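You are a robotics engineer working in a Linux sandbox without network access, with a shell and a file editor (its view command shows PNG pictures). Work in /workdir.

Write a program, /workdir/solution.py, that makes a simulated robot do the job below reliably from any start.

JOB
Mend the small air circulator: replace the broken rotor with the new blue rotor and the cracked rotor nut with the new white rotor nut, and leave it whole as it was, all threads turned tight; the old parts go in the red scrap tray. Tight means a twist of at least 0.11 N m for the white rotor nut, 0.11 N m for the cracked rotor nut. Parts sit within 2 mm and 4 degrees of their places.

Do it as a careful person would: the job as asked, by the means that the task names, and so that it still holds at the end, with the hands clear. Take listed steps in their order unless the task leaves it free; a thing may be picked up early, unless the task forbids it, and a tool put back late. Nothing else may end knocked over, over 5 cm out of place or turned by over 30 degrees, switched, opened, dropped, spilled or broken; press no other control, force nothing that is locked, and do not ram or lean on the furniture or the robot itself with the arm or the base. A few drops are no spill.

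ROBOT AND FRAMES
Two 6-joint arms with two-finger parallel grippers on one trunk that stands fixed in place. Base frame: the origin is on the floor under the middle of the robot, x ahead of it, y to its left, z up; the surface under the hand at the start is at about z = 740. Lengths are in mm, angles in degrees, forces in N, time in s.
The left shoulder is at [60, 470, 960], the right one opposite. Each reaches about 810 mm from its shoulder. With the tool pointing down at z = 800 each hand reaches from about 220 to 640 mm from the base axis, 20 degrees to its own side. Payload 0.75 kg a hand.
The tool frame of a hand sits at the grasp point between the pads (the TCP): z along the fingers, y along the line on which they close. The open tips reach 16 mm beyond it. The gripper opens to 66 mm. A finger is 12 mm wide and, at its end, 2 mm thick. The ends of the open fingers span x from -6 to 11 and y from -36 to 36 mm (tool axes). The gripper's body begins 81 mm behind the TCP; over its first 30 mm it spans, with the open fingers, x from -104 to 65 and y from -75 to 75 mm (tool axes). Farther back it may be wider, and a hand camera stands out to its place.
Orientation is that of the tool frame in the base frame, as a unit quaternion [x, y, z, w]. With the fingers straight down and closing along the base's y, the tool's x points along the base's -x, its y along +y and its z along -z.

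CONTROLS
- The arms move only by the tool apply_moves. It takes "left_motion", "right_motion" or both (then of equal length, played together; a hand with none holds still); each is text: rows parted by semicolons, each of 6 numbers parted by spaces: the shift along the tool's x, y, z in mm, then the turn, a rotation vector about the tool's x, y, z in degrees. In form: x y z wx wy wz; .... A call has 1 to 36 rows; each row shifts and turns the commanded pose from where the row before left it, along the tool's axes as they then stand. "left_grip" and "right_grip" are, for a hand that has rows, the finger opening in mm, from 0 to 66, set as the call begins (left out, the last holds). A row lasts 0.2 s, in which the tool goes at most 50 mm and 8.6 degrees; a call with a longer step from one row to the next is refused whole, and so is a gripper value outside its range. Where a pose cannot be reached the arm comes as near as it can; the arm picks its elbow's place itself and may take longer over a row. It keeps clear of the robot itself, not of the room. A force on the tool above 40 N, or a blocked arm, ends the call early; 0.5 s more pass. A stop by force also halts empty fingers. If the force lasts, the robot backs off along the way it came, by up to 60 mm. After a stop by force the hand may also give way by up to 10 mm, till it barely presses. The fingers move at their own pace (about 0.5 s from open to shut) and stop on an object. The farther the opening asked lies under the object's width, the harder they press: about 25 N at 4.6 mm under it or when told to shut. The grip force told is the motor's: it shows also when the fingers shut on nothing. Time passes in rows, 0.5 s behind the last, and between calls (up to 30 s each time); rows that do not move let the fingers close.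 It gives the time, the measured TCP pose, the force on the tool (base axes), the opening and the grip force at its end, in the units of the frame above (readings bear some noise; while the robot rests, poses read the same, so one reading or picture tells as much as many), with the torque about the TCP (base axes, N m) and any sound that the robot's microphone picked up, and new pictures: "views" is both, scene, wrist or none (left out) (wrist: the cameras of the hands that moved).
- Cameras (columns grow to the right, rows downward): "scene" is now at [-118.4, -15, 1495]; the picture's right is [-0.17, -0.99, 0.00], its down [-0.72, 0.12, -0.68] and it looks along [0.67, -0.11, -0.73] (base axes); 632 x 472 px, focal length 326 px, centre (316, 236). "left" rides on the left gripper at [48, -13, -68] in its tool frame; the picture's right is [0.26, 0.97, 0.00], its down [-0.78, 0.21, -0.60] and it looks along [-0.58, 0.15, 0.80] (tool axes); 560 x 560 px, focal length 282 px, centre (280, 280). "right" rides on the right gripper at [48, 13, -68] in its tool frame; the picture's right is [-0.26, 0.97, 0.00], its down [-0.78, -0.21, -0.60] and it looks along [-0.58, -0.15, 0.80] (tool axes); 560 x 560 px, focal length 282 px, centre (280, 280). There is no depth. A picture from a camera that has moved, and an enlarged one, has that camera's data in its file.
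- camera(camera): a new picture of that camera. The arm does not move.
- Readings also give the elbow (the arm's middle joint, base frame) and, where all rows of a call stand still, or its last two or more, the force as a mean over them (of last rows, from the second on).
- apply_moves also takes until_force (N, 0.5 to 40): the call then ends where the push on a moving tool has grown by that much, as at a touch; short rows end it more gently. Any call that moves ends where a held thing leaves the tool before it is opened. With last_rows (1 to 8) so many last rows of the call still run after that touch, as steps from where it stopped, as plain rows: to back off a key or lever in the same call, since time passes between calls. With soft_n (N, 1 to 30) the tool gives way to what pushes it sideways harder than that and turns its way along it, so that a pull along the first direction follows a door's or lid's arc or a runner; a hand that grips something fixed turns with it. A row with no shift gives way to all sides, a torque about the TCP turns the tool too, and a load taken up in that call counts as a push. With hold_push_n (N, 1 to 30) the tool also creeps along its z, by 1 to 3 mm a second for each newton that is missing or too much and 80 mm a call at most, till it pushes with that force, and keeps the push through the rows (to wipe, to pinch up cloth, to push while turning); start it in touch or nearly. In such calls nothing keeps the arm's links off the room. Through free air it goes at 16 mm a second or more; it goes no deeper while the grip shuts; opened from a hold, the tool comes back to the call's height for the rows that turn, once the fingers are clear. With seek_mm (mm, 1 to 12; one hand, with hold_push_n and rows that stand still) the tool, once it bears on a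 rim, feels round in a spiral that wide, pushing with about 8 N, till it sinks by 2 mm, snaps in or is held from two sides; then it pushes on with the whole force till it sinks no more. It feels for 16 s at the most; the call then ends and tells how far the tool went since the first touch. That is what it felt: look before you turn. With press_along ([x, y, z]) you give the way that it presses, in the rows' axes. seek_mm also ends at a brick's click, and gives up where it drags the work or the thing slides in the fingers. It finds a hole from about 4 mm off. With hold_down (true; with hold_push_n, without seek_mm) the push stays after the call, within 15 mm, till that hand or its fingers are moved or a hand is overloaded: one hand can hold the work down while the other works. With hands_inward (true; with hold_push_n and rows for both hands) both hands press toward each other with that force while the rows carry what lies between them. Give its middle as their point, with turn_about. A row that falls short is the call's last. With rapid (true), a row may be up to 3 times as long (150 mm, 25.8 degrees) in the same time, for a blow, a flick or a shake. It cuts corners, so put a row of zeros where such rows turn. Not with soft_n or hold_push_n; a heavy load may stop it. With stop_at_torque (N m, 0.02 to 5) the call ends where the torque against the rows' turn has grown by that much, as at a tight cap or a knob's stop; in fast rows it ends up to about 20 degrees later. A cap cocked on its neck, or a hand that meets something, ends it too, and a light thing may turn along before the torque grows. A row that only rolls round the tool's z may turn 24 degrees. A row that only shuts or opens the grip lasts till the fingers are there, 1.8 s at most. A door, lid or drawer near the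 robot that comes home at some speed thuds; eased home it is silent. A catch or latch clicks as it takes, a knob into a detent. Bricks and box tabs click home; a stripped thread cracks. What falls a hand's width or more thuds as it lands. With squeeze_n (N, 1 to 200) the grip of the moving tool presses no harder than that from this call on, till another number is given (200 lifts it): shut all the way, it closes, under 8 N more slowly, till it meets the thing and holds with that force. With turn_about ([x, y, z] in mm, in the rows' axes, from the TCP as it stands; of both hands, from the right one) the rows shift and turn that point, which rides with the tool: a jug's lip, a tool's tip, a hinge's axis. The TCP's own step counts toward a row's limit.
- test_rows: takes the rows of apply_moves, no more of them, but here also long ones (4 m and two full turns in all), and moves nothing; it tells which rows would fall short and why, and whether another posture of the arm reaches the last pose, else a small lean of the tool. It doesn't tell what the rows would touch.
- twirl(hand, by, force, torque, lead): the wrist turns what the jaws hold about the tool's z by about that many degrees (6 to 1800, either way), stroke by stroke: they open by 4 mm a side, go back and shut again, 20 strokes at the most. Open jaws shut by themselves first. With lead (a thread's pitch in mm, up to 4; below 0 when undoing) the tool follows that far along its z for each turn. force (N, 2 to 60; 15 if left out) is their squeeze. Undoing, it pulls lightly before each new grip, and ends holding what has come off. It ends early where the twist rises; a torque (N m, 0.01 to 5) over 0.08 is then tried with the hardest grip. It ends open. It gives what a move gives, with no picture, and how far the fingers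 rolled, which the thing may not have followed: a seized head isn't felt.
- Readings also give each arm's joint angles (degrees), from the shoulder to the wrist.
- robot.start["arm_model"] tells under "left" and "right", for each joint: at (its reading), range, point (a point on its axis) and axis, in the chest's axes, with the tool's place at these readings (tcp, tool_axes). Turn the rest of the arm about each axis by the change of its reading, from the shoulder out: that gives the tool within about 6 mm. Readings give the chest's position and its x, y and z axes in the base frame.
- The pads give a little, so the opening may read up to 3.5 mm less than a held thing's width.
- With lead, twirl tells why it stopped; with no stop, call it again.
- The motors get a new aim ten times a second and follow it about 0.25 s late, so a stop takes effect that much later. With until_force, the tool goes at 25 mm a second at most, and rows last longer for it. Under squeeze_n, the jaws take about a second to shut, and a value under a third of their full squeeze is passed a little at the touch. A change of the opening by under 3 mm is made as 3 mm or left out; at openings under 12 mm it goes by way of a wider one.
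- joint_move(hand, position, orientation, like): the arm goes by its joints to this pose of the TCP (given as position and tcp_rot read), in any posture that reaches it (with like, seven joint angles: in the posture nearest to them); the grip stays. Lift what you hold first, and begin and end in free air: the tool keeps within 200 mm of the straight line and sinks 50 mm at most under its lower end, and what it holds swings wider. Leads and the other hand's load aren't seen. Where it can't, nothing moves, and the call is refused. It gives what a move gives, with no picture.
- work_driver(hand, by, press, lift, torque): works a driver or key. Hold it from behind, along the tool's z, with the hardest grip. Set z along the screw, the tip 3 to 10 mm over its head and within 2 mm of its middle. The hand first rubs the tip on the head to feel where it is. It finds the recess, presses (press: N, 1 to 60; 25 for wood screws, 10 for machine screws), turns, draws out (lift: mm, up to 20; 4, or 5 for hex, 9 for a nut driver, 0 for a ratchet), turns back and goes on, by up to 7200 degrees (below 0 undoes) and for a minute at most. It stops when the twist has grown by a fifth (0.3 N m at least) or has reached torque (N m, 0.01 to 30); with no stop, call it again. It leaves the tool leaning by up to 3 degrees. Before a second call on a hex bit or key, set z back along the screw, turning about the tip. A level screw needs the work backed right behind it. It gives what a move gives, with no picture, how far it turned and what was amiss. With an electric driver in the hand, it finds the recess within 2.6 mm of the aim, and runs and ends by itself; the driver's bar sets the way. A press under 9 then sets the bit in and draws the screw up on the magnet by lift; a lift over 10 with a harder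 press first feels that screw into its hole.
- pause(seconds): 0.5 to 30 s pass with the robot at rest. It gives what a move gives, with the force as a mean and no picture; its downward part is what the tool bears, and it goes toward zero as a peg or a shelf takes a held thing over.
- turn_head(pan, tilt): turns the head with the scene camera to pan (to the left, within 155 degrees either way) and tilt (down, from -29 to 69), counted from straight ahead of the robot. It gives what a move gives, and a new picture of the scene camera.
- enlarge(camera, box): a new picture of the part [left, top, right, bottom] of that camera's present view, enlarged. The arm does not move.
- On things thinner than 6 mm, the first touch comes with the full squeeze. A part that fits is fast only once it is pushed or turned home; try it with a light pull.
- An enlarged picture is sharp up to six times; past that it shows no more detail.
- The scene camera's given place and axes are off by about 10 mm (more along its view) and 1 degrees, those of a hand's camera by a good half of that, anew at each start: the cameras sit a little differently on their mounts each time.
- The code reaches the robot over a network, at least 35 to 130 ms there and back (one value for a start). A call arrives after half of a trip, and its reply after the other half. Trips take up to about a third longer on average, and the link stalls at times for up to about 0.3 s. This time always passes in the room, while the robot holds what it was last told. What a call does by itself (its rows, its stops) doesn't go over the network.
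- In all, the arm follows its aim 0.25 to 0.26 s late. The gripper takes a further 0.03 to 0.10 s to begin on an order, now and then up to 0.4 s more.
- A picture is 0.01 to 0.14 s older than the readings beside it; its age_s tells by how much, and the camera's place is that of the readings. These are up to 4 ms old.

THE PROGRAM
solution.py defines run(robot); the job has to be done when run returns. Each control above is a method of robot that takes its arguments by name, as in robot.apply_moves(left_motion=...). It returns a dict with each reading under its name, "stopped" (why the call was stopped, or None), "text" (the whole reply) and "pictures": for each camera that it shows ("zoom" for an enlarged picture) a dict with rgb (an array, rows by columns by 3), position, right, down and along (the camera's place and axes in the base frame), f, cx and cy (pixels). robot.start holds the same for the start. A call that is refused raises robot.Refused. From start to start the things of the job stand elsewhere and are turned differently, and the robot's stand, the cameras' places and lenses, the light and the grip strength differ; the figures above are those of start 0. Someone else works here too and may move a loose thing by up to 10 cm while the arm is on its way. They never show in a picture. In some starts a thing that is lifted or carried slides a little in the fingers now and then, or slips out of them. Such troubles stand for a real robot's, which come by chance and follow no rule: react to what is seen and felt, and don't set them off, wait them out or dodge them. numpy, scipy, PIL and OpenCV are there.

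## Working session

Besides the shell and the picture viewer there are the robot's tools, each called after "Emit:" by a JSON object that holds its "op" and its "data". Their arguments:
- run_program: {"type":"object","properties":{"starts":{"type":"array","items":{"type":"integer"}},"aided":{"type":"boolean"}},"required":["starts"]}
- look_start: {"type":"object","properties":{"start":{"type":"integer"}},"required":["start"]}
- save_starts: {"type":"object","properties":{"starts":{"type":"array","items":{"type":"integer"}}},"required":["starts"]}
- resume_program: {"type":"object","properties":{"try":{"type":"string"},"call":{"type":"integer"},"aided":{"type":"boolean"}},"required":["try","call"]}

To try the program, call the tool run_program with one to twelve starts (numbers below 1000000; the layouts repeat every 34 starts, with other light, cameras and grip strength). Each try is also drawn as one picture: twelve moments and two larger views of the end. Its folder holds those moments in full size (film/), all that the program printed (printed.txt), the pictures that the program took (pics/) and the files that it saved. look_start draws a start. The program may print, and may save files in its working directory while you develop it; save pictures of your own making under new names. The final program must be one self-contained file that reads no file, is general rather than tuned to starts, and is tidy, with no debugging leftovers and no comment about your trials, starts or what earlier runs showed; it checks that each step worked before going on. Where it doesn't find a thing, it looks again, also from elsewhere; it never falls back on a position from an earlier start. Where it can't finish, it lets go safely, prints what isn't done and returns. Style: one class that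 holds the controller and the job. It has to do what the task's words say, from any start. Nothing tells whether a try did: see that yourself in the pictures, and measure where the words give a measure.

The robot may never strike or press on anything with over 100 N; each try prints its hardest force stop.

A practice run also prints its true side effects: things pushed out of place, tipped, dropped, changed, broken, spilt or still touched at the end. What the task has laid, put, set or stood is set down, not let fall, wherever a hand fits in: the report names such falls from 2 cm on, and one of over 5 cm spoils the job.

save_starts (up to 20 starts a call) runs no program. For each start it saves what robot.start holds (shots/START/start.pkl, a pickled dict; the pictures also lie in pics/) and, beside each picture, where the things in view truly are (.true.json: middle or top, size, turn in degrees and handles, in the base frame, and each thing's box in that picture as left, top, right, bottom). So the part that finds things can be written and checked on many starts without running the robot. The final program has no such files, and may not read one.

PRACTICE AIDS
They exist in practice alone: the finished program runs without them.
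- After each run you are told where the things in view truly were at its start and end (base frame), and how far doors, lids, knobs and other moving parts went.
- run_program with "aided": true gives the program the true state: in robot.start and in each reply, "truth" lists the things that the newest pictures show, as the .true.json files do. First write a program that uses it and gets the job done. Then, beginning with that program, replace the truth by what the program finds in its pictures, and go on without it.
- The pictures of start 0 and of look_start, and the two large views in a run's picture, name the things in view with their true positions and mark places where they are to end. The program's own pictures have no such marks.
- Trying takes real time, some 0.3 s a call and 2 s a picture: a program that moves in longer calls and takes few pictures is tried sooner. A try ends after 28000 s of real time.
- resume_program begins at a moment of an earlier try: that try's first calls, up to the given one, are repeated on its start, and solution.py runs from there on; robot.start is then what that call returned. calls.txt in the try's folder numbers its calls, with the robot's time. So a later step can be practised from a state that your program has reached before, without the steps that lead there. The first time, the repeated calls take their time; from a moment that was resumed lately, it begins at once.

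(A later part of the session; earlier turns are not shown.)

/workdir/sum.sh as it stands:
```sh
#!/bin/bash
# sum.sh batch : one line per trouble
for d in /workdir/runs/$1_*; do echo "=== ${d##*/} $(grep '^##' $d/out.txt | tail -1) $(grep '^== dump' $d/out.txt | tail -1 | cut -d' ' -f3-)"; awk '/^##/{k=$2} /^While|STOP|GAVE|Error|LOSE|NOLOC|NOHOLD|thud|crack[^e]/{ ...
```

Emit:
{"op": "run_program", "data": {"starts": [310,312,313,314,315,316,317,318,319,320,321,322], "aided": true}}

```text
start 310: the program ran to its end; ended at 1143 s after 686 calls; force stops 0; side effects: none; picture: runs/095_start310/film.png
truly, at the start (base frame, mm): blue rotor middle [570.0, -61.0, 763.0], turned -90.0 degrees; front guard middle [520.0, -235.0, 864.0], turned -90.0 degrees; white rotor nut middle [428.0, -437.0, 758.0], turned -89.0 degrees; guard pin middle [520.0, -143.0, 854.0], turned -90.0 degrees; guard pin middle [520.0, -327.0, 854.0], turned -90.0 degrees; broken rotor middle [513.0, -238.0, 835.0], turned -90.0 degrees; red scrap tray top [500.0, 119.0, 753.0], turned -90.0 degrees; red scrap tray middle [500.0, 119.0, 760.0], turned -90.0 degrees; small fan body middle [520.0, -235.0, 804.0], turned -90.0 degrees; fan parts board middle [500.0, -170.0, 750.0], turned -90.0 degrees
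truly, at the end (base frame, mm): blue rotor middle [516.0, -239.0, 835.0], turned -108.0 degrees; front guard middle [517.0, -236.0, 864.0], turned -91.0 degrees; white rotor nut middle [517.0, -236.0, 858.0], turned -41.0 degrees; guard pin middle [518.0, -144.0, 854.0], turned -91.0 degrees; guard pin middle [515.0, -328.0, 854.0], turned -110.0 degrees; broken rotor middle [525.0, 110.0, 767.0], turned -38.0 degrees; cracked rotor nut middle [423.0, 119.0, 762.0], turned -8.0 degrees; red scrap tray top [500.0, 119.0, 753.0], turned -90.0 degrees; small fan body middle [517.0, -236.0, 804.0], turned -91.0 degrees; fan parts board middle [500.0, -170.0, 750.0], turned -90.0 degrees

start 312: the program ran to its end; ended at 1018 s after 637 calls; force stops 0; side effects: none; picture: runs/095_start312/film.png
truly, at the start (base frame, mm): blue rotor middle [470.0, 89.0, 763.0], turned -90.0 degrees; front guard middle [420.0, -85.0, 864.0], turned -90.0 degrees; white rotor nut middle [457.0, -262.0, 758.0], turned -146.0 degrees; guard pin middle [420.0, -177.0, 854.0], turned -90.0 degrees; broken rotor middle [413.0, -88.0, 835.0], turned -90.0 degrees; cracked rotor nut middle [420.0, -85.0, 858.0], turned -90.0 degrees; red scrap tray top [400.0, 269.0, 753.0], turned -90.0 degrees; fan parts board middle [400.0, -20.0, 750.0], turned -90.0 degrees; red scrap tray middle [400.0, 269.0, 760.0], turned -90.0 degrees; small fan body middle [420.0, -85.0, 804.0], turned -90.0 degrees
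truly, at the end (base frame, mm): blue rotor middle [419.0, -89.0, 835.0], turned -104.0 degrees; front guard middle [419.0, -85.0, 864.0], turned -91.0 degrees; white rotor nut middle [419.0, -86.0, 858.0], turned -158.0 degrees; guard pin middle [420.0, 6.0, 854.0], turned -103.0 degrees; guard pin middle [418.0, -178.0, 854.0], turned -105.0 degrees; broken rotor middle [424.0, 262.0, 767.0], turned -92.0 degrees; cracked rotor nut middle [324.0, 266.0, 762.0], turned 35.0 degrees; red scrap tray top [400.0, 269.0, 753.0], turned -90.0 degrees; red scrap tray middle [400.0, 269.0, 760.0], turned -90.0 degrees

start 313: the program ran to its end; ended at 1118 s after 720 calls; force stops 0; side effects: none; picture: runs/095_start313/film.png
truly, at the start (base frame, mm): blue rotor middle [520.0, 139.0, 763.0], turned -90.0 degrees; front guard middle [470.0, -35.0, 864.0], turned -90.0 degrees; white rotor nut middle [310.0, -227.0, 758.0], turned 81.0 degrees; guard pin middle [470.0, 57.0, 854.0], turned -90.0 degrees; guard pin middle [470.0, -127.0, 854.0], turned -90.0 degrees; broken rotor middle [463.0, -38.0, 835.0], turned -90.0 degrees; red scrap tray top [450.0, 319.0, 753.0], turned -90.0 degrees; small fan body middle [470.0, -35.0, 804.0], turned -90.0 degrees; fan parts board middle [450.0, 30.0, 750.0], turned -90.0 degrees; red scrap tray middle [450.0, 319.0, 760.0], turned -90.0 degrees
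truly, at the end (base frame, mm): blue rotor middle [464.0, -48.0, 835.0], turned -140.0 degrees; front guard middle [466.0, -47.0, 864.0], turned -96.0 degrees; white rotor nut middle [466.0, -46.0, 858.0], turned 107.0 degrees; guard pin middle [476.0, 45.0, 854.0], turned -108.0 degrees; guard pin middle [456.0, -138.0, 854.0], turned -133.0 degrees; broken rotor middle [468.0, 311.0, 767.0], turned -84.0 degrees; cracked rotor nut middle [375.0, 311.0, 762.0], turned -164.0 degrees; red scrap tray top [450.0, 318.0, 753.0], turned -90.0 degrees; red scrap tray middle [450.0, 318.0, 760.0], turned -90.0 degrees

start 314: the program ran to its end; ended at 1072 s after 682 calls; force stops 0; side effects: none; picture: runs/095_start314/film.png
truly, at the start (base frame, mm): blue rotor middle [520.0, 39.0, 763.0], turned -90.0 degrees; front guard middle [470.0, -135.0, 864.0], turned -90.0 degrees; white rotor nut middle [382.0, 6.0, 758.0], turned 24.0 degrees; guard pin middle [470.0, -43.0, 854.0], turned -90.0 degrees; guard pin middle [470.0, -227.0, 854.0], turned -90.0 degrees; broken rotor middle [463.0, -138.0, 835.0], turned -90.0 degrees; cracked rotor nut middle [470.0, -135.0, 858.0], turned -90.0 degrees; red scrap tray top [450.0, 219.0, 753.0], turned -90.0 degrees; red scrap tray middle [450.0, 219.0, 760.0], turned -90.0 degrees; fan parts board middle [450.0, -70.0, 750.0], turned -90.0 degrees; small fan body middle [470.0, -135.0, 804.0], turned -90.0 degrees
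truly, at the end (base frame, mm): blue rotor middle [465.0, -138.0, 835.0], turned -131.0 degrees; front guard middle [467.0, -136.0, 864.0], turned -91.0 degrees; white rotor nut middle [467.0, -136.0, 858.0], turned -30.0 degrees; guard pin middle [468.0, -44.0, 854.0], turned -102.0 degrees; guard pin middle [466.0, -228.0, 854.0], turned -102.0 degrees; broken rotor middle [479.0, 207.0, 767.0], turned -8.0 degrees; cracked rotor nut middle [378.0, 212.0, 762.0], turned 18.0 degrees; red scrap tray top [450.0, 219.0, 753.0], turned -90.0 degrees; red scrap tray middle [450.0, 219.0, 760.0], turned -90.0 degrees; small fan body middle [467.0, -136.0, 804.0], turned -91.0 degrees

start 315: the program ran to its end; ended at 1116 s after 689 calls; force stops 0; side effects: none; picture: runs/095_start315/film.png
truly, at the start (base frame, mm): blue rotor middle [470.0, -11.0, 763.0], turned -90.0 degrees; front guard middle [420.0, -185.0, 864.0], turned -90.0 degrees; white rotor nut middle [427.0, -346.0, 758.0], turned 66.0 degrees; guard pin middle [420.0, -93.0, 854.0], turned -90.0 degrees; guard pin middle [420.0, -277.0, 854.0], turned -90.0 degrees; broken rotor middle [413.0, -188.0, 835.0], turned -90.0 degrees; cracked rotor nut middle [420.0, -185.0, 858.0], turned -90.0 degrees; red scrap tray top [400.0, 169.0, 753.0], turned -90.0 degrees; red scrap tray middle [400.0, 169.0, 760.0], turned -90.0 degrees; fan parts board middle [400.0, -120.0, 750.0], turned -90.0 degrees; small fan body middle [420.0, -185.0, 804.0], turned -90.0 degrees; small air circulator leaflet middle [708.0, -196.0, 873.0], turned -97.0 degrees
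truly, at the end (base frame, mm): blue rotor middle [419.0, -189.0, 835.0], turned -101.0 degrees; front guard middle [419.0, -185.0, 864.0], turned -90.0 degrees; guard pin middle [419.0, -93.0, 854.0], turned -91.0 degrees; guard pin middle [419.0, -277.0, 854.0], turned -86.0 degrees; broken rotor middle [425.0, 158.0, 767.0], turned -34.0 degrees; cracked rotor nut middle [323.0, 167.0, 762.0], turned 17.0 degrees; red scrap tray top [400.0, 169.0, 753.0], turned -90.0 degrees; small fan body middle [419.0, -185.0, 804.0], turned -90.0 degrees; red scrap tray middle [400.0, 169.0, 760.0], turned -90.0 degrees; fan parts board middle [400.0, -120.0, 750.0], turned -90.0 degrees

start 316: the program ran to its end; ended at 1032 s after 655 calls; force stops 0; side effects: none; picture: runs/095_start316/film.png
truly, at the start (base frame, mm): blue rotor middle [520.0, 39.0, 763.0], turned -90.0 degrees; front guard middle [470.0, -135.0, 864.0], turned -90.0 degrees; white rotor nut middle [317.0, -222.0, 758.0], turned 149.0 degrees; guard pin middle [470.0, -227.0, 854.0], turned -90.0 degrees; broken rotor middle [463.0, -138.0, 835.0], turned -90.0 degrees; cracked rotor nut middle [470.0, -135.0, 858.0], turned -90.0 degrees; red scrap tray top [450.0, 219.0, 753.0], turned -90.0 degrees; red scrap tray middle [450.0, 219.0, 760.0], turned -90.0 degrees; fan parts board middle [450.0, -70.0, 750.0], turned -90.0 degrees; small fan body middle [470.0, -135.0, 804.0], turned -90.0 degrees
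truly, at the end (base frame, mm): blue rotor middle [468.0, -139.0, 835.0], turned -132.0 degrees; front guard middle [470.0, -136.0, 864.0], turned -90.0 degrees; guard pin middle [470.0, -44.0, 854.0], turned -94.0 degrees; guard pin middle [469.0, -228.0, 854.0], turned -66.0 degrees; broken rotor middle [475.0, 207.0, 767.0], turned -34.0 degrees; cracked rotor nut middle [374.0, 216.0, 762.0], turned 18.0 degrees; red scrap tray top [450.0, 219.0, 753.0], turned -90.0 degrees; red scrap tray middle [450.0, 219.0, 760.0], turned -90.0 degrees; small fan body middle [470.0, -136.0, 804.0], turned -91.0 degrees

start 317: the program ran to its end; ended at 1080 s after 670 calls; force stops 0; side effects: none; picture: runs/095_start317/film.png
truly, at the start (base frame, mm): blue rotor middle [371.0, 56.0, 763.0], turned 97.0 degrees; front guard middle [420.0, -135.0, 864.0], turned -90.0 degrees; white rotor nut middle [273.0, -216.0, 758.0], turned -54.0 degrees; guard pin middle [420.0, -43.0, 854.0], turned -90.0 degrees; guard pin middle [420.0, -227.0, 854.0], turned -90.0 degrees; broken rotor middle [413.0, -138.0, 835.0], turned -90.0 degrees; cracked rotor nut middle [420.0, -135.0, 858.0], turned -90.0 degrees; red scrap tray top [400.0, 219.0, 753.0], turned -90.0 degrees; small fan body middle [420.0, -135.0, 804.0], turned -90.0 degrees; fan parts board middle [400.0, -70.0, 750.0], turned -90.0 degrees; red scrap tray middle [400.0, 219.0, 760.0], turned -90.0 degrees
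truly, at the end (base frame, mm): blue rotor middle [419.0, -132.0, 835.0], turned 97.0 degrees; front guard middle [419.0, -135.0, 864.0], turned -89.0 degrees; white rotor nut middle [419.0, -135.0, 858.0], turned -87.0 degrees; guard pin middle [418.0, -43.0, 854.0], turned -100.0 degrees; guard pin middle [420.0, -227.0, 854.0], turned -100.0 degrees; broken rotor middle [424.0, 208.0, 767.0], turned -35.0 degrees; cracked rotor nut middle [325.0, 215.0, 762.0], turned 24.0 degrees; red scrap tray top [400.0, 219.0, 753.0], turned -90.0 degrees; red scrap tray middle [400.0, 219.0, 760.0], turned -90.0 degrees; small fan body middle [419.0, -135.0, 804.0], turned -89.0 degrees

start 318: the program ran to its end; ended at 1118 s after 676 calls; force stops 0; side effects: none; picture: runs/095_start318/film.png
truly, at the start (base frame, mm): blue rotor middle [570.0, -61.0, 763.0], turned -90.0 degrees; front guard middle [520.0, -235.0, 864.0], turned -90.0 degrees; white rotor nut middle [499.0, -397.0, 758.0], turned -98.0 degrees; guard pin middle [520.0, -143.0, 854.0], turned -90.0 degrees; broken rotor middle [513.0, -238.0, 835.0], turned -90.0 degrees; cracked rotor nut middle [520.0, -235.0, 858.0], turned -90.0 degrees; red scrap tray top [500.0, 119.0, 753.0], turned -90.0 degrees; red scrap tray middle [500.0, 119.0, 760.0], turned -90.0 degrees; fan parts board middle [500.0, -170.0, 750.0], turned -90.0 degrees; small fan body middle [520.0, -235.0, 804.0], turned -90.0 degrees
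truly, at the end (base frame, mm): blue rotor middle [518.0, -239.0, 835.0], turned -103.0 degrees; front guard middle [518.0, -235.0, 864.0], turned -91.0 degrees; guard pin middle [520.0, -143.0, 854.0], turned -93.0 degrees; guard pin middle [517.0, -327.0, 854.0], turned -85.0 degrees; broken rotor middle [526.0, 108.0, 767.0], turned -38.0 degrees; cracked rotor nut middle [420.0, 117.0, 762.0], turned 3.0 degrees; red scrap tray top [500.0, 119.0, 753.0], turned -90.0 degrees; small fan body middle [518.0, -235.0, 804.0], turned -91.0 degrees; fan parts board middle [500.0, -170.0, 750.0], turned -90.0 degrees

start 319: the program ran to its end; ended at 1084 s after 667 calls; force stops 0; side effects: none; picture: runs/095_start319/film.png
truly, at the start (base frame, mm): blue rotor middle [470.0, 89.0, 763.0], turned -90.0 degrees; front guard middle [420.0, -85.0, 864.0], turned -90.0 degrees; white rotor nut middle [326.0, -254.0, 758.0], turned 68.0 degrees; guard pin middle [420.0, 7.0, 854.0], turned -90.0 degrees; guard pin middle [420.0, -177.0, 854.0], turned -90.0 degrees; broken rotor middle [413.0, -88.0, 835.0], turned -90.0 degrees; cracked rotor nut middle [420.0, -85.0, 858.0], turned -90.0 degrees; red scrap tray top [400.0, 269.0, 753.0], turned -90.0 degrees; small fan body middle [420.0, -85.0, 804.0], turned -90.0 degrees; fan parts board middle [400.0, -20.0, 750.0], turned -90.0 degrees; red scrap tray middle [400.0, 269.0, 760.0], turned -90.0 degrees; small air circulator leaflet middle [713.0, -31.0, 873.0], turned -91.0 degrees
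truly, at the end (base frame, mm): blue rotor middle [419.0, -89.0, 835.0], turned -106.0 degrees; front guard middle [420.0, -86.0, 864.0], turned -91.0 degrees; white rotor nut middle [420.0, -86.0, 858.0], turned 109.0 degrees; guard pin middle [422.0, 6.0, 854.0], turned -94.0 degrees; guard pin middle [417.0, -178.0, 854.0], turned -97.0 degrees; broken rotor middle [421.0, 262.0, 767.0], turned -93.0 degrees; cracked rotor nut middle [322.0, 265.0, 762.0], turned 28.0 degrees; red scrap tray top [400.0, 269.0, 753.0], turned -90.0 degrees; red scrap tray middle [400.0, 269.0, 760.0], turned -90.0 degrees

start 320: the program ran to its end; ended at 1020 s after 653 calls; force stops 0; side effects: none; picture: runs/095_start320/film.png
truly, at the start (base frame, mm): blue rotor middle [470.0, -61.0, 763.0], turned -90.0 degrees; front guard middle [420.0, -235.0, 864.0], turned -90.0 degrees; white rotor nut middle [383.0, -407.0, 758.0], turned 135.0 degrees; broken rotor middle [413.0, -238.0, 835.0], turned -90.0 degrees; cracked rotor nut middle [420.0, -235.0, 858.0], turned -90.0 degrees; red scrap tray top [400.0, 119.0, 753.0], turned -90.0 degrees; red scrap tray middle [400.0, 119.0, 760.0], turned -90.0 degrees; fan parts board middle [400.0, -170.0, 750.0], turned -90.0 degrees; small fan body middle [420.0, -235.0, 804.0], turned -90.0 degrees
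truly, at the end (base frame, mm): blue rotor middle [421.0, -235.0, 835.0], turned 17.0 degrees; front guard middle [418.0, -236.0, 864.0], turned -91.0 degrees; guard pin middle [420.0, -144.0, 854.0], turned -90.0 degrees; guard pin middle [417.0, -328.0, 854.0], turned -95.0 degrees; broken rotor middle [427.0, 109.0, 767.0], turned -33.0 degrees; cracked rotor nut middle [323.0, 121.0, 762.0], turned 15.0 degrees; red scrap tray top [400.0, 119.0, 753.0], turned -90.0 degrees; small fan body middle [418.0, -236.0, 804.0], turned -91.0 degrees; fan parts board middle [400.0, -170.0, 750.0], turned -90.0 degrees; red scrap tray middle [400.0, 119.0, 760.0], turned -90.0 degrees

start 321: the program ran to its end; ended at 1083 s after 662 calls; force stops 0; side effects: none; picture: runs/095_start321/film.png
truly, at the start (base frame, mm): blue rotor middle [470.0, 89.0, 763.0], turned -90.0 degrees; front guard middle [420.0, -85.0, 864.0], turned -90.0 degrees; white rotor nut middle [459.0, -268.0, 758.0], turned 150.0 degrees; guard pin middle [420.0, 7.0, 854.0], turned -90.0 degrees; guard pin middle [420.0, -177.0, 854.0], turned -90.0 degrees; broken rotor middle [413.0, -88.0, 835.0], turned -90.0 degrees; cracked rotor nut middle [420.0, -85.0, 858.0], turned -90.0 degrees; red scrap tray top [400.0, 269.0, 753.0], turned -90.0 degrees; red scrap tray middle [400.0, 269.0, 760.0], turned -90.0 degrees; fan parts board middle [400.0, -20.0, 750.0], turned -90.0 degrees; small fan body middle [420.0, -85.0, 804.0], turned -90.0 degrees
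truly, at the end (base frame, mm): blue rotor middle [419.0, -89.0, 835.0], turned -100.0 degrees; front guard middle [419.0, -85.0, 864.0], turned -92.0 degrees; white rotor nut middle [419.0, -85.0, 858.0], turned 167.0 degrees; guard pin middle [423.0, 7.0, 854.0], turned -104.0 degrees; guard pin middle [416.0, -177.0, 854.0], turned -103.0 degrees; broken rotor middle [419.0, 260.0, 767.0], turned -93.0 degrees; cracked rotor nut middle [324.0, 264.0, 762.0], turned 26.0 degrees; red scrap tray top [400.0, 269.0, 753.0], turned -90.0 degrees; red scrap tray middle [400.0, 269.0, 760.0], turned -90.0 degrees; small fan body middle [419.0, -85.0, 804.0], turned -92.0 degrees

start 322: the program ran to its end; ended at 1091 s after 682 calls; force stops 0; side effects: none; picture: runs/095_start322/film.png
truly, at the start (base frame, mm): blue rotor middle [520.0, 39.0, 763.0], turned -90.0 degrees; front guard middle [470.0, -135.0, 864.0], turned -90.0 degrees; white rotor nut middle [301.0, -111.0, 758.0], turned -113.0 degrees; guard pin middle [470.0, -227.0, 854.0], turned -90.0 degrees; broken rotor middle [463.0, -138.0, 835.0], turned -90.0 degrees; cracked rotor nut middle [470.0, -135.0, 858.0], turned -90.0 degrees; red scrap tray top [450.0, 219.0, 753.0], turned -90.0 degrees; fan parts board middle [450.0, -70.0, 750.0], turned -90.0 degrees; red scrap tray middle [450.0, 219.0, 760.0], turned -90.0 degrees; small fan body middle [470.0, -135.0, 804.0], turned -90.0 degrees
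truly, at the end (base frame, mm): blue rotor middle [467.0, -139.0, 835.0], turned -132.0 degrees; front guard middle [468.0, -137.0, 864.0], turned -90.0 degrees; guard pin middle [469.0, -44.0, 854.0], turned -93.0 degrees; guard pin middle [468.0, -228.0, 854.0], turned -90.0 degrees; broken rotor middle [477.0, 207.0, 767.0], turned -36.0 degrees; cracked rotor nut middle [375.0, 216.0, 762.0], turned 19.0 degrees; red scrap tray top [450.0, 219.0, 753.0], turned -90.0 degrees; red scrap tray middle [450.0, 219.0, 760.0], turned -90.0 degrees; small fan body middle [469.0, -136.0, 804.0], turned -90.0 degrees
```

```bash
cd /workdir && cp -r src src_v14 && ls && wc -l src/* && ./sum.sh 095 160 8
```

```text
__pycache__
dev
f.sh
fin.sh
g.sh
h.sh
k.sh
mk.sh
mont.py
old
pics
runs
shots
show.sh
solution.py
src
src_v1
src_v10
src_v11
src_v12
src_v13
src_v14
src_v2
src_v3
src_v4
src_v5
src_v6
src_v7
src_v8
src_v9
start0
sum.sh
   246 src/head.py
   715 src/job.py
   326 src/motion.py
   404 src/parts.py
   323 src/vision.py
  2014 total
=== 095_start310 ## 8 checking the work s09 call 686 t 1143.1
 [2] 261 NOLOC cracked rotor nut h17 s0.28 o1 [-173.2 225.2 0.1] y56.6 t0.4 T [-153, 168, 0] y66 t0
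 [2] While putting the cracked rotor nut in the tray: the cracked rotor nut isn't where it was seen.
=== 095_start312 ## 8 checking the work s09 call 637 t 1017.4
=== 095_start313 ## 8 checking the work s09 call 720 t 1117.5
 [5] 596 NOLOC fan's rim h46 s0.53 o2 [-3.8 -10.6 -0.6] y-1.7 t0.2 T [-4, -11, 0] y-6 t0
=== 095_start314 ## 8 checking the work s09 call 682 t 1072.3
=== 095_start315 ## 8 checking the work s09 call 689 t 1116.0
 [5] 392 NOLOC white rotor nut h0 s0.00 o0 [3. -192.5 -0. ] y-0.0 t0.0 T [-63, -206, 0] y157 t0
 [5] While screwing the white nut on tight: the white rotor nut isn't where it was seen.
=== 095_start316 ## 8 checking the work s09 call 655 t 1031.6
=== 095_start317 ## 8 checking the work s09 call 670 t 1079.8
 [5] 522 NOLOC fan's rim h42 s0.53 o1 [0.9 0.7 0.9] y1.3 t0.1 T [-1, 0, 0] y1 t0
 [5] 523 NOLOC fan's rim h41 s0.51 o1 [0.9 0.8 0.9] y1.3 t0.1 T [-1, 0, 0] y1 t0
 [5] While screwing the white nut on tight: the fan's rim isn't seen where it should be.
=== 095_start318 ## 8 checking the work s09 call 676 t 1117.5
=== 095_start319 ## 8 checking the work s09 call 667 t 1084.3
=== 095_start320 ## 8 checking the work s09 call 653 t 1020.0
=== 095_start321 ## 8 checking the work s09 call 662 t 1082.4
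=== 095_start322 ## 8 checking the work s09 call 682 t 1090.8
```

```bash
cd /workdir && cat fin.sh mk.sh && cat src/head.py
```

```text
#!/bin/bash
# build the final solution.py
cd /workdir; (cat src/head.py src/motion.py src/vision.py src/parts.py src/job.py; printf '\n\ndef run(robot):\n    Mender(robot).run()\n') > solution.py; python3 -m py_compile solution.py
#!/bin/bash
# mk.sh experiment : build a development solution.py
cd /workdir; cat src/head.py src/motion.py src/vision.py src/parts.py $(ls src/job.py 2>/dev/null) dev/tail.py dev/res.py dev/$1.py > solution.py; python3 -m py_compile solution.py
"""Mend the small air circulator: exchange its rotor and rotor nut, and close it again.

Places are given in the work frame: its origin is on the parts board under the fan's
shaft, its axes run along the board's edges. Each arm is calibrated against the fan
with its own camera, and every part is measured in the hand before it is fitted.
"""
from contextlib import suppress
from functools import partial
from itertools import cycle
from types import SimpleNamespace

import cv2
import numpy as np
from numpy.linalg import inv, norm
from scipy.spatial.transform import Rotation

# The arms: the six joints in use, their friction and sag (degrees) and stiffness (N mm / degree).
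JOINTS = [0, 1, 3, 4, 5, 6]
FRICTION = np.array([0.25, 0.55, 0.55, 0.1, 0.15, 0.25])
SAG = np.array([0, -0.92, -0.6, 0, 0, 0])
SAG_PER_REACH = np.array([0, -0.0027, -0.0005, 0, 0, 0])
STIFFNESS = np.array([750, 4600, 3950, 180, 650, 180])
# Calibration: the camera on the hand (6), the joint offsets (6) and the arm's mount (6).
FIT_SPREAD = np.array([6, 6, 6, 0.7, 0.7, 0.7, 1, 1, 1, 3, 3, 3, 18, 18, 8, 1, 1, 1])
VIEW_NOISE = np.array([0.2, 0.2, 0.2, 0.06, 0.06, 0.06])
BOARD_HEIGHT = 749
HOVER = 35
UP = np.array([0.0, 0.0, 1.0])

# Colours, as weights on the white-balanced red, green and blue, and on the redness regardless of shade.
WHITE = np.array([1, 1, 1, 0]) / 3
DARK = -WHITE
ORANGE = np.array([1.0, 0, -1, 0])
BLUE = -ORANGE
TEAL = np.array([-1.0, 1, 0, 0])
YELLOW = np.array([0, 1.0, -1, 0])
RED = np.array([0, 0, 0, 1.0])
ANY = np.zeros(4)

# The hand, in the tool's frame: one finger's edges and hull (from its pad), and corners of the body.
FINGER_EDGES = np.array([[[8.35, 1.18, 15.88], [13.77, 11.19, -9.43]],
                         [[5.95, 0.35, 16.42], [-1.98, 0.12, 15.69]],
                         [[-1.5, 0.16, 15.85], [-15.85, 3.72, -27.81]]])
FINGERTIP = np.array([3.0, 0, 16])
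FINGER_HULL = np.array([[-3, -0.3, 17.5], [9.5, -0.3, 17.5], [10, 4, 17.5], [-24, 4, -50], [27, 6, -50],
                        [27, 55, -45], [-24, 55, -45]])
FINGER_CORNERS = np.array([[11, 3, 16], [-6, 3, 16], [14, 12, -10], [20, 25, -35], [-18, 25, -35]])
BODY_CORNERS = np.array([[x, y, -81] for x in (-30, -10, 10, 30) for y in (35, 55, 75)]
                        + [[x, y, -81] for x in (-65, -85, -106) for y in (8, 25)]
                        + [[x, y, z] for x in (-50, 0, 50) for y in (0, 50) for z in (-130, -180, -230)])
CAMERA_CORNERS = np.array([[x, y, z] for x in (-11, 11) for y in (-11, 11) for z in (0, -18)])

# The work place. Bulk is given as upright cylinders: x, y, radius, top.
BOARD = np.array([[-183.8, -308.8], [143.8, 438.8]])
HOLDERS = np.array([[-130.0, -185, 0], [-130, -245, 0]])
TRAY, TRAY_FLOOR = (129, 80), 4
TABLE_LEVEL, WALL = -9, -590
GUARD_RESTS = np.array([[x, -420.0, TABLE_LEVEL] for x in (-20, -100, 90)])
GUARD_GATE = np.array([-10.0, -230, 30])
LUGS = np.array([[0.0, -92, 0], [0, 92, 0]])
FAN_BULK = np.array([[0, 0, 83, 101], [0, -92, 12, 108], [0, 92, 12, 108], [-90, 0, 12, 85], [90, 0, 12, 85]])

THREAD_PITCH, THREAD_LENGTH, TIGHT = 1.0, 6.1, 0.11
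STROKE = 135
FINE_STEP = 0.8
# The hand's heading from the guard's, at which its camera sees both pins.
GUARD_HEADING = 4
# The hand's greatest lean from a pin's axis at which the pin goes into its lug, and the heading
# from the arm's bearing at which a lying pin can be gripped so with the wrist well bent.
PIN_LEAN, PIN_HEADING = 40, 95

# Outlooks for calibrating: the place looked at, heading from the arm's bearing, lean, distance.
RIGHT_OUTLOOKS = [(60 * UP, 0, 20, 200), (60 * UP, 70, 20, 150), (60 * UP, -70, 20, 150),
                  (136 * UP, -70, 5, 55), (136 * UP, 70, 5, 55), (136 * UP, 0, 30, 55),
                  (HOLDERS[1], 0, 5, 55), (HOLDERS[1], 70, 0, 55), (HOLDERS[1], -70, 0, 55)]
LEFT_OUTLOOKS = [(np.array([-60, 100, 60.0]), 0, 20, 200), (60 * UP, 0, 35, 200), (np.array([-60, 100, 60.0]), 40, 15, 150),
                 (136 * UP, 0, 45, 60)]

# Turned parts, as (radius, height) over their foot, and the corners of one rotor blade.
PIN = [(1.56, 0), (2.82, 2.1), (2.82, 11), (7, 11), (7, 21.3), (8.5, 21.3), (8.5, 23), (5, 24.5)]
NUT = [(12.6, 0), (12.6, 12.9), (10, 16.3), (4, 17.8)]
BLADE = np.array([[u, v, 9.1 + 0.33 * v] for u, v in
                  [(24, -10.1), (46.3, -18.6), (60, -10.75), (62.5, 7.7), (51, 22.3), (24, 12.2)]])


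def frame(position=(0, 0, 0), rotation=np.eye(3)):
    pose = np.eye(4)
    pose[:3, :3] = rotation
    pose[:3, 3] = position
    return pose


def spin(degrees):
    return cv2.Rodrigues(np.radians(np.asarray(degrees, float)))[0]


def nudge(step):
    """The pose for a shift in mm and a rotation vector in degrees."""
    return frame(step[:3], spin(step[3:6]))


def step_of(pose):
    return np.r_[pose[:3, 3], Rotation.from_matrix(pose[:3, :3]).as_rotvec(degrees=True)]


def carry(pose, points):
    return np.asarray(points, float) @ pose[:3, :3].T + pose[:3, 3]


def bearing(vector):
    return np.degrees(np.arctan2(vector[1], vector[0]))


def along(heading):
    return np.array([np.cos(np.radians(heading)), np.sin(np.radians(heading)), 0])


def aim(position, heading, lean=0):
    """A tool pose with the fingers down, leaning and looking toward the heading."""
    return frame(position, spin([0, 0, heading]) @ spin([0, -lean, 0]) @ np.diag([-1.0, 1, -1]))


def shifted(pose, shift):
    return frame(shift) @ pose


def upright(place, turn=0):
    return frame(place, spin(turn * UP))


def turn_of(pose):
    return bearing(pose[:3, 0])


def tilt_of(pose):
    return np.degrees(np.arctan2(norm(pose[:2, 2]), pose[2, 2]))


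def wrapped(angle):
    return (angle + 180) % 360 - 180


def mirrored(points):
    return np.vstack([points, points * [1, -1, 1]])


def slopes(function, x):
    """The value of a function and its numerical Jacobian."""
    value = function(x)
    return value, np.array([(function(x + 1e-3 * unit) - value) / 1e-3 for unit in np.eye(len(x))]).T


def contrast(inner, outer, colours):
    """By how much the inner samples have more of these colours; for ANY, by how much they differ at all."""
    change = inner - outer
    return np.where(colours.any(-1), (change * colours).sum(-1), norm(change * (1.7 * WHITE + 1.5 * RED), axis=-1))


# An outline has one row for each edge point: place, tangent, outward direction, colour inside.
def ring(centre, radius, colour, count=32):
    angles = np.arange(count) * 2 * np.pi / count
    out = np.c_[np.cos(angles), np.sin(angles), np.zeros(count)]
    return np.c_[centre + radius * out, np.cross(UP, out), out, np.tile(colour, (count, 1))]


def edge(start, end, out, colour, count):
    start, end = np.asarray(start, float), np.asarray(end, float)
    places = start + np.outer((np.arange(count) + 0.5) / count, end - start)
    return np.c_[places, np.tile(np.r_[(end - start) / norm(end - start), out, colour], (count, 1))]


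def rectangle(centre, halves, colour, count):
    rows = []
    for k in range(4):
        out = along(90 * k)
        middle, side = centre + out * halves[k % 2], np.cross(UP, out) * halves[1 - k % 2] * 0.82
        rows.append(edge(middle - side, middle + side, out, colour, count))
    return np.vstack(rows)


def placed(pose, outline):
    rotation = pose[:3, :3].T
    return np.c_[carry(pose, outline[:, :3]), outline[:, 3:6] @ rotation, outline[:, 6:9] @ rotation, outline[:, 9:]]


def far_side(outline, eye):
    return outline[((outline[:, :3] - eye) * outline[:, 6:9]).sum(1) > 0]


def silhouette(profile, colour, eye):
    """The outline of a turned part as seen from the eye."""
    profile = np.array(profile, float)
    rows = [ring(UP * height, radius, colour, int(16 + 2 * radius)) for radius, height in profile]
    for (r0, z0), (r1, z1) in zip(profile, profile[1:]):
        cosine = (r0 + (r1 - r0) * (eye[2] - z0) / max(z1 - z0, 1e-3)) / max(norm(eye[:2]), 1e-3)
        for side in (1, -1) if z1 - z0 > 2 and abs(cosine) < 0.98 else ():
            out = along(bearing(eye) + side * np.degrees(np.arccos(cosine)))
            rows.append(edge(out * r0 + UP * z0, out * r1 + UP * z1, out, colour, int(z1 - z0)))
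    rows = np.vstack(rows)
    rays = rows[:, :3] - eye
    passing = rows[:, None, :3] + (rays / norm(rays, axis=1)[:, None])[:, None] * np.arange(-30, 30, 0.25)[:, None]
    solid = np.interp(passing[..., 2], profile[:, 1], profile[:, 0], 0, 0)
    return rows[(norm(passing[..., :2], axis=2) > solid - 0.03).all(1)]


def rotor_outline(colour, eye):
    """Five blades, less what the hub hides of them, and the bore."""
    blade = np.vstack([edge(a, b, np.cross(b - a, UP) / norm(b - a), colour, int(norm(b - a) / 3.5))
                       for a, b in zip(BLADE, BLADE[1:])])
    rows = np.vstack([placed(upright(0, 72 * k), blade) for k in range(5)])
    rays = rows[:, :3] - eye
    rows = rows[norm(eye[:2] + rays[:, :2] * (28 - eye[2]) / rays[:, 2:], axis=1) > 19]
    return np.vstack([rows, ring(28 * UP, 3.05, DARK - 0.5 * colour, 24)])


def rim_outline(height, bore, reach=101):
    """The outer edge of the fan's or the guard's rim, with the ends and holes of both lugs."""
    rim = ring(height * UP, 82, WHITE, 120)
    rows = [rim[np.abs(rim[:, 0]) > 14]]
    for lug in LUGS:
        end = lug * reach / 92 + height * UP
        rows += [ring(lug + height * UP, bore, DARK, 20), edge(end - [7, 0, 0], end + [7, 0, 0], lug / 92, WHITE, 5)]
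    return np.vstack(rows)


def tray_outline(eye):
    return rectangle(14 * UP, TRAY, RED, 20)


class Setback(Exception):
    """A step of the job did not work."""


class Mender:
    """The controller of both arms, and the job."""

    def __init__(self, robot):
        self.robot = robot
        self.now = robot.start
        self.origin = np.array([0.0, 0.0, BOARD_HEIGHT])
        self.arms = [self.make_arm("left", 1), self.make_arm("right", -1)]
        self.left, self.right = self.arms
        self.greys, self.head_error, self.twists = {}, np.eye(4), []
        self.stop, self.rests = "", cycle(GUARD_RESTS)
        self.make_parts()
```

```bash
cd /workdir && cat src/motion.py
```

```text
    # ------------------------------------------------------------------ kinematics

    def make_arm(self, name, side):
        model = self.now["arm_model"][name]
        axes, points = np.array(model["axis"])[JOINTS], np.array(model["point"])[JOINTS]
        shoulder = np.r_[points[0, :2], points[1, 2]]
        tool_axes = Rotation.from_matrix(np.transpose(model["tool_axes"])).as_matrix()
        lens = Rotation.from_euler("ZYX", [90 - side * 14.87, 0, -36.62], degrees=True).as_matrix()
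        arm = SimpleNamespace(
            name=name, side=side, at=np.array(model["at"])[JOINTS], limits=np.array(model["range"])[JOINTS],
            axes=axes / norm(axes, axis=1)[:, None], points=points - shoulder,
            shoulder=shoulder + np.round(self.now["chest position"]),
            tool=frame(model["tcp"] - shoulder, tool_axes), lens=frame([47.7, -side * 13.5, -68.4], lens),
            fit=np.zeros(18), doubt=np.diag(FIT_SPREAD ** 2), views=[], sag=SAG.copy(), friction=FRICTION.copy(),
            wound=0, held=None, in_step=False)
        self.read_arm(arm)
        arm.command = self.aim_for(arm, arm.q)
        return arm

    @staticmethod
    def forward(arm, q, jacobian=False):
        """The tool's pose from the shoulder; on request also its change for each degree of a joint."""
        pose, axes, points = np.eye(4), [], []
        for axis, point, turn in zip(arm.axes, arm.points, q - arm.at):
            axes.append(pose[:3, :3] @ axis)
            points.append(carry(pose, point))
            rotation = spin(axis * turn)
            pose = pose @ frame(point - rotation @ point, rotation)
        pose = pose @ arm.tool
        if jacobian:
            return pose, np.vstack([np.radians(np.cross(axes, pose[:3, 3] - points)).T, np.transpose(axes)])
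        return pose

    def inverse(self, arm, goal, q):
        for _ in range(40):
            pose, jacobian = self.forward(arm, q, True)
            error = np.r_[goal[:3, 3] - pose[:3, 3], step_of(goal @ inv(pose))[3:]]
            change = np.linalg.solve(jacobian, error)
            largest = np.abs(change).max()
            q = q + change * min(1, 15 / (largest + 1e-9))
            q[2] = max(q[2], 12)
            if largest < 0.01:
                return q
        return None

    def read_arm(self, arm):
        """Take the joints from the last reply; the tool's position refines their rounded readings."""
        angles = np.array(self.now[arm.name + "_joint angles"])[JOINTS]
        pose, jacobian = self.forward(arm, angles, True)
        miss = self.now[arm.name + "_position"] - arm.shoulder - pose[:3, 3]
        arm.q = angles + jacobian[:3].T @ np.linalg.solve(jacobian[:3] @ jacobian[:3].T + 3 * np.eye(3), miss)
        arm.gap = self.now[arm.name + "_finger_gap"]

    def mount(self, arm, fit=None):
        return frame(arm.shoulder - self.origin) @ nudge((arm.fit if fit is None else fit)[12:])

    def tool(self, arm, q=None, fit=None):
        """Where the tool truly is, in the work frame."""
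        q, fit = arm.q if q is None else q, arm.fit if fit is None else fit
        return self.mount(arm, fit) @ self.forward(arm, q + fit[6:12])

    @staticmethod
    def lens(arm, fit):
        return shifted(arm.lens, fit[:3]) @ frame(rotation=spin(fit[3:6]))

    def other(self, arm):
        return self.left if arm is self.right else self.right

    def azimuth(self, arm, place):
        return bearing(place - self.mount(arm)[:3, 3])

    def joints_for(self, arm, pose, spare=0):
        """The joint angles that put the tool at this pose, or None where the arm can't reach so far beyond it."""
        goal = inv(self.mount(arm)) @ pose
        wrist = carry(goal, [0, 0, -200])
        if not 190 + spare < norm(wrist) < 596 - spare or carry(pose, mirrored(BODY_CORNERS))[:, 1].min() < WALL + spare:
            return None
        q = np.array([bearing(wrist) * arm.axes[0, 2], 15, 80, 0, 70, 0])
        q[5] = bearing(self.forward(arm, q)[:3, :3].T @ goal[:3, 0]) * np.sign(arm.axes[5] @ arm.tool[:3, 2])
        q = self.inverse(arm, goal, q)
        if q is None:
            return None
        q = q - arm.fit[6:12]
        wrist_bent = q[4] > 4 + spare and abs(q[3]) < 75 - spare
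        return q if wrist_bent and (q > arm.limits[:, 0] + 4).all() and (q < arm.limits[:, 1] - 4).all() else None

    # ------------------------------------------------------------------ moving

    def call(self, control, **arguments):
        try:
            reply = getattr(self.robot, control)(**arguments)
        except self.robot.Refused as refusal:
            raise Setback("the robot refused a call (%s)" % refusal)
        if "left_position" in reply:
            self.now = reply
            for arm in self.arms:
                self.read_arm(arm)
        for sound in (reply.get("heard") or "").split(", "):
            if sound in ("pop", "snap"):
                self.hear_catch(sound == "snap")
        return reply

    def hear_catch(self, latched):
        """A pin's catch was heard: that of the pin at the right hand, else it is unknown which."""
        near = [pin for pin in self.pins if norm((self.seat_of(pin) - self.tool(self.right)[:3, 3])[:2]) < 30]
        for pin in near or [pin for pin in self.pins if pin.latched != latched]:
            pin.latched = latched if near else None

    def aim_for(self, arm, q):
        """The command under which the soft joints would rest at these angles, friction aside."""
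        return q + arm.sag + SAG_PER_REACH * (norm(self.forward(arm, q)[:2, 3]) - 450)

    def at_ease(self, arm):
        """The command that neither presses nor moves a joint; the present one where that is near enough."""
        present, neutral = arm.command - arm.wound, self.aim_for(arm, arm.q)
        return np.where(np.abs(present - neutral) < [0.08, 0.15, 0.25, 0.4, 0.15, 0.4], present, neutral)

    def play(self, arm, commands, grip=None, **options):
        """Command these joint angles, one a row. Tells whether all rows ran."""
        if grip is not None:
            options[arm.name + "_grip"] = float(grip)
        for first in range(0, len(commands), 36):
            batch = commands[first:first + 36]
            poses = [self.forward(arm, q) for q in [arm.command, *batch]]
            rows = [" ".join("%.3f" % v for v in step_of(inv(a) @ b)) for a, b in zip(poses, poses[1:])]
            stopped = self.call("apply_moves", **{arm.name + "_motion": ";".join(rows)}, **options)["stopped"]
            arm.command, self.stop = batch[-1], stopped or ""
            if stopped:
                arm.command, arm.wound, arm.in_step = self.aim_for(arm, arm.q), 0, False
                self.regain_command(arm)
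            if arm.held and (arm.gap < arm.held.width - 4 or "left the tool" in self.stop):
                self.lose(arm)
            if stopped:
                return False
        return True

    def regain_command(self, arm):
        """Rows only add up, and a stop loses their count; so command an absolute pose again."""
        if not arm.in_step or not arm.held:
            pose = shifted(self.forward(arm, arm.command), arm.shoulder)
            with suppress(Setback):
                self.call("joint_move", hand=arm.name, position=pose[:3, 3].tolist(),
                          orientation=Rotation.from_matrix(pose[:3, :3]).as_quat().tolist(),
                          like=list(self.now[arm.name + "_joint angles"]))
                arm.in_step = True

    def move(self, arm, pose, pace=22, free=True, **options):
        """Go straight to the pose, leading each joint by its sag and friction. Pace is in mm a row."""
        goal = self.joints_for(arm, pose)
        if goal is None:
            raise Setback("the %s arm can't reach a place it needs" % arm.name)
        start, end = self.forward(arm, arm.q)[:3, 3], self.forward(arm, goal)[:3, 3]
        length, turn = norm(end - start), np.abs(goal - arm.q).max()
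        count = int(max(2, np.sqrt(length * 12 / pace), length / pace, turn / 4) + 0.99)
        path = [arm.q]
        for share in (1 - np.cos(np.pi * np.arange(1, count + 1) / count)) / 2:
            blend = arm.q + share * (goal - arm.q)
            q = self.inverse(arm, frame(start + share * (end - start), self.forward(arm, blend)[:3, :3]), blend)
            path.append(blend if q is None else q)
        return self.follow(arm, path, free, **options)

    def follow(self, arm, path, free=False, wound=0, **options):
        """Run through these joint angles. In free air, learn the arm's sag from where it ends."""
        lead = np.clip(arm.command - arm.wound - self.aim_for(arm, arm.q), -arm.friction, arm.friction)
        commands, arm.wound = [], wound
        for before, q in zip(path, path[1:]):
            lead = np.clip(lead + 8 * (q - before), -arm.friction, arm.friction)
            commands.append(self.aim_for(arm, q) + lead + wound)
        if not self.play(arm, self.spaced(arm, commands, 3 if options.get("rapid") else 1), **options):
            return False
        if free and arm.in_step:
            sure = np.abs(lead) >= arm.friction
            arm.sag = arm.sag + 0.6 * sure * np.clip(path[-1] - arm.q, -0.8, 0.8) * [0, 1, 1, 0, 0, 0]
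        return True

    def spaced(self, arm, commands, haste=1):
        """Put in further rows wherever a step would be too long for one, and two in which the arm comes to rest."""
        rows, ahead = [arm.command], list(commands)
        while ahead:
            step = step_of(inv(self.forward(arm, rows[-1])) @ self.forward(arm, ahead[0]))
            length = max(norm(step[:3]) / 42, norm(step[3:]) / 7.5, np.abs(ahead[0] - rows[-1]).max() / 7.5)
            if length < haste:
                rows.append(ahead.pop(0))
            else:
                ahead[:1] = np.linspace(rows[-1], ahead[0], int(length / haste) + 2)[1:]
        return rows[1:] + [rows[-1]] * 2

    def safe_height(self):
        """The height at which an empty hand passes over the fan and whatever may lie on it."""
        if "fallen" in (self.guard.state, self.old_rotor.state, self.new_rotor.state):
            return 220
        return 177 if self.guard.state == "fitted" else 157

    def travel(self, arm, pose, **options):
        """Rise to a safe height, cross over, and come down to the pose."""
        here = self.tool(arm)
        height, part = self.safe_height(), arm.held
        if part:
            height += part.grip + part.radius * norm((here @ part.in_hand)[:2, 2])
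        if norm((pose - here)[:2, 3]) < 25 and abs(wrapped(turn_of(pose) - turn_of(here))) < 20:
            height = min(height, max(here[2, 3], pose[2, 3]))
        if here[2, 3] < height - 8:
            self.move(arm, self.raised(arm, here, height), free=False)
        self.regain_command(arm)
        stops = [self.raised(arm, pose, height), pose] if pose[2, 3] < height - 8 else [pose]
        if not all(self.move(arm, stop, **options) for stop in stops):
            raise Setback("the %s arm was stopped on its way" % arm.name)

    def rise(self, arm, distance, **options):
        here = self.tool(arm)
        self.move(arm, self.raised(arm, here, here[2, 3] + distance), free=False, **options)

    def raised(self, arm, pose, height):
        """The pose brought to this height, leaning outward as far as the reach needs."""
        place = np.r_[pose[:2, 3], height]
        hinge = along(self.azimuth(arm, place) - 90)
        for lean in range(0, 41, 2):
            high = frame(place, spin(hinge * lean) @ pose[:3, :3])
            if self.joints_for(arm, high, 4) is not None:
                break
        return high

    def levers(self, arm, point):
        """How far a point on the tool goes for a degree of each joint."""
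        pose, jacobian = self.forward(arm, arm.q + arm.fit[6:12], True)
        swing = np.radians(np.cross(jacobian[3:].T, pose[:3, :3] @ point)).T
        return self.mount(arm)[:3, :3] @ (jacobian[:3] + swing)

    def winding(self, arm, point, push):
        """How far each joint's command must lead for the point to push down with this force."""
        return -push * np.degrees(self.levers(arm, point)[2]) / STIFFNESS

    def creep(self, arm, point, goal, push=0, sticky=1):
        """One fine step of a point on the tool, by waist, shoulder and wrist alone.

        The other joints stay stuck in their friction, so they add no error. Gives the change asked of each joint.
        """
        change = np.zeros(6)
        used = [0, 1, 4]
        change[used] = np.linalg.solve(self.levers(arm, point)[:, used], goal - carry(self.tool(arm), point))
        change = np.clip(change, -4, 4) * (np.abs(change) > [0.025, 0.06, 1, 1, 0.08, 1])
        led = self.aim_for(arm, arm.q + change) + np.sign(change) * arm.friction * sticky
        command = np.where(change, led, self.at_ease(arm))
        if np.any(arm.wound):
            command[3] = (arm.command - arm.wound)[3]
        arm.wound = self.winding(arm, point, push)
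        self.play(arm, self.spaced(arm, [command + arm.wound]))
        return change

    def settle(self, arm, point, goal, slack, tries):
        """Bring a point on the tool to the goal in free air, learning what moves each joint. Gives the miss."""
        for attempt in range(tries + 1):
            miss = carry(self.tool(arm), point) - goal
            left = miss * UP * (abs(miss[2]) < 1.7)
            if norm(miss - left) < slack or attempt == tries:
                return miss
            before = arm.q
            asked = self.creep(arm, point, goal + left)
            way, drift = np.sign(asked), (arm.q - before)[2]
            short = way * (before + asked - arm.q)
            short = np.clip(np.where(short > 0.8 * np.abs(asked), np.maximum(short, 0.1), short), -0.5, 0.5)
            arm.sag = arm.sag + 0.35 * short * way
            arm.sag[2] -= (drift + 0.3 * FRICTION[2] * np.sign(drift)) * (abs(drift) > 0.08)
            arm.friction = np.clip(arm.friction + 0.35 * short * [1, 0, 0, 0, 1, 0], FRICTION / 2, FRICTION + 0.3)

    def centre(self, arm, point, goal):
        """Bring a point on the tool to rest at the goal. Tells whether it got there."""
        for tries in (4, 2, 2, 2):
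            self.settle(arm, point, goal, 0.9, tries)
            blocked = self.now[arm.name + "_wrist_force"][2] > 6
            self.relax(arm)
            miss = carry(self.tool(arm), point) - goal
            if blocked or norm(miss[:2]) < 1.8 and -3.5 < miss[2] < 2.8:
                break
        return norm(miss[:2]) < 3.5 and miss[2] < 4

    def lower(self, arm, point, goal, force):
        """Step a point on the tool down to the goal, unless it bears with this force first. Gives the height reached.

        The shoulder makes the steps, and the wrist keeps to a line; they shake it so that its friction doesn't count.
        """
        push, idle, place = 0, 1.5, carry(self.tool(arm), point)
        for _ in range(24):
            step = min(place[2] - goal[2], 2)
            if step < 0.6 or push > force + 4:
                break
            self.creep(arm, point, np.r_[goal[:2], place[2] - step], push, [1, 1, 1, 1, 0, 1])
            before, place = place, carry(self.tool(arm), point)
            short, borne = step - (before - place)[2], self.now[arm.name + "_wrist_force"][2]
            if short < 0.3 * step:
                idle = min(idle, borne)
            elif short > 0.6 * step and borne > idle + force:
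                break
            push += 0.7 * short * max(1, force / 6 * (short > 0))
        return place[2]

    def glide(self, arm, point, miss, skew):
        """Carry a downward move on by one fine step, steering against a point's miss and the hand's skew.

        The joints go on the way they came, so that their friction stays taken up.
        """
        command = self.inverse(arm, shifted(self.forward(arm, arm.command), -FINE_STEP * UP), arm.command)
        waist, wrist = np.linalg.solve(self.levers(arm, point)[:2, [0, 4]], -miss[:2])
        command[4] += 0.35 * wrist
        change, neutral = np.array([waist, 0, 0, 0, 0, skew]), self.aim_for(arm, arm.q)
        lead = np.sign(change) * np.maximum(np.sign(change) * (command - neutral), 0.3 * FRICTION) + 0.6 * change
        self.play(arm, self.spaced(arm, [np.where(np.abs(change) > [0.035, 1, 1, 1, 1, 0.12], neutral + lead, command)]))

    def rock(self, arm, angle):
        """Roll the hand to and fro while it bears on."""
        shares = np.sin(np.linspace(0, 2 * np.pi, 13))
        self.play(arm, [arm.command + np.eye(6)[5] * angle * share for share in shares[1:]])

    def set_grip(self, arm, opening, **options):
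        self.play(arm, [arm.command], grip=opening, **options)

    def relax(self, arm):
        """Stop pressing: command the pose that the arm has."""
        command, arm.wound = self.at_ease(arm), 0
        self.play(arm, self.spaced(arm, [command]))

    def park(self, arm):
        pose = aim(arm.shoulder - self.origin + [260, 0, 30], 0)
        if norm((self.tool(arm) - pose)[:3, 3]) > 40:
            self.travel(arm, pose)
```

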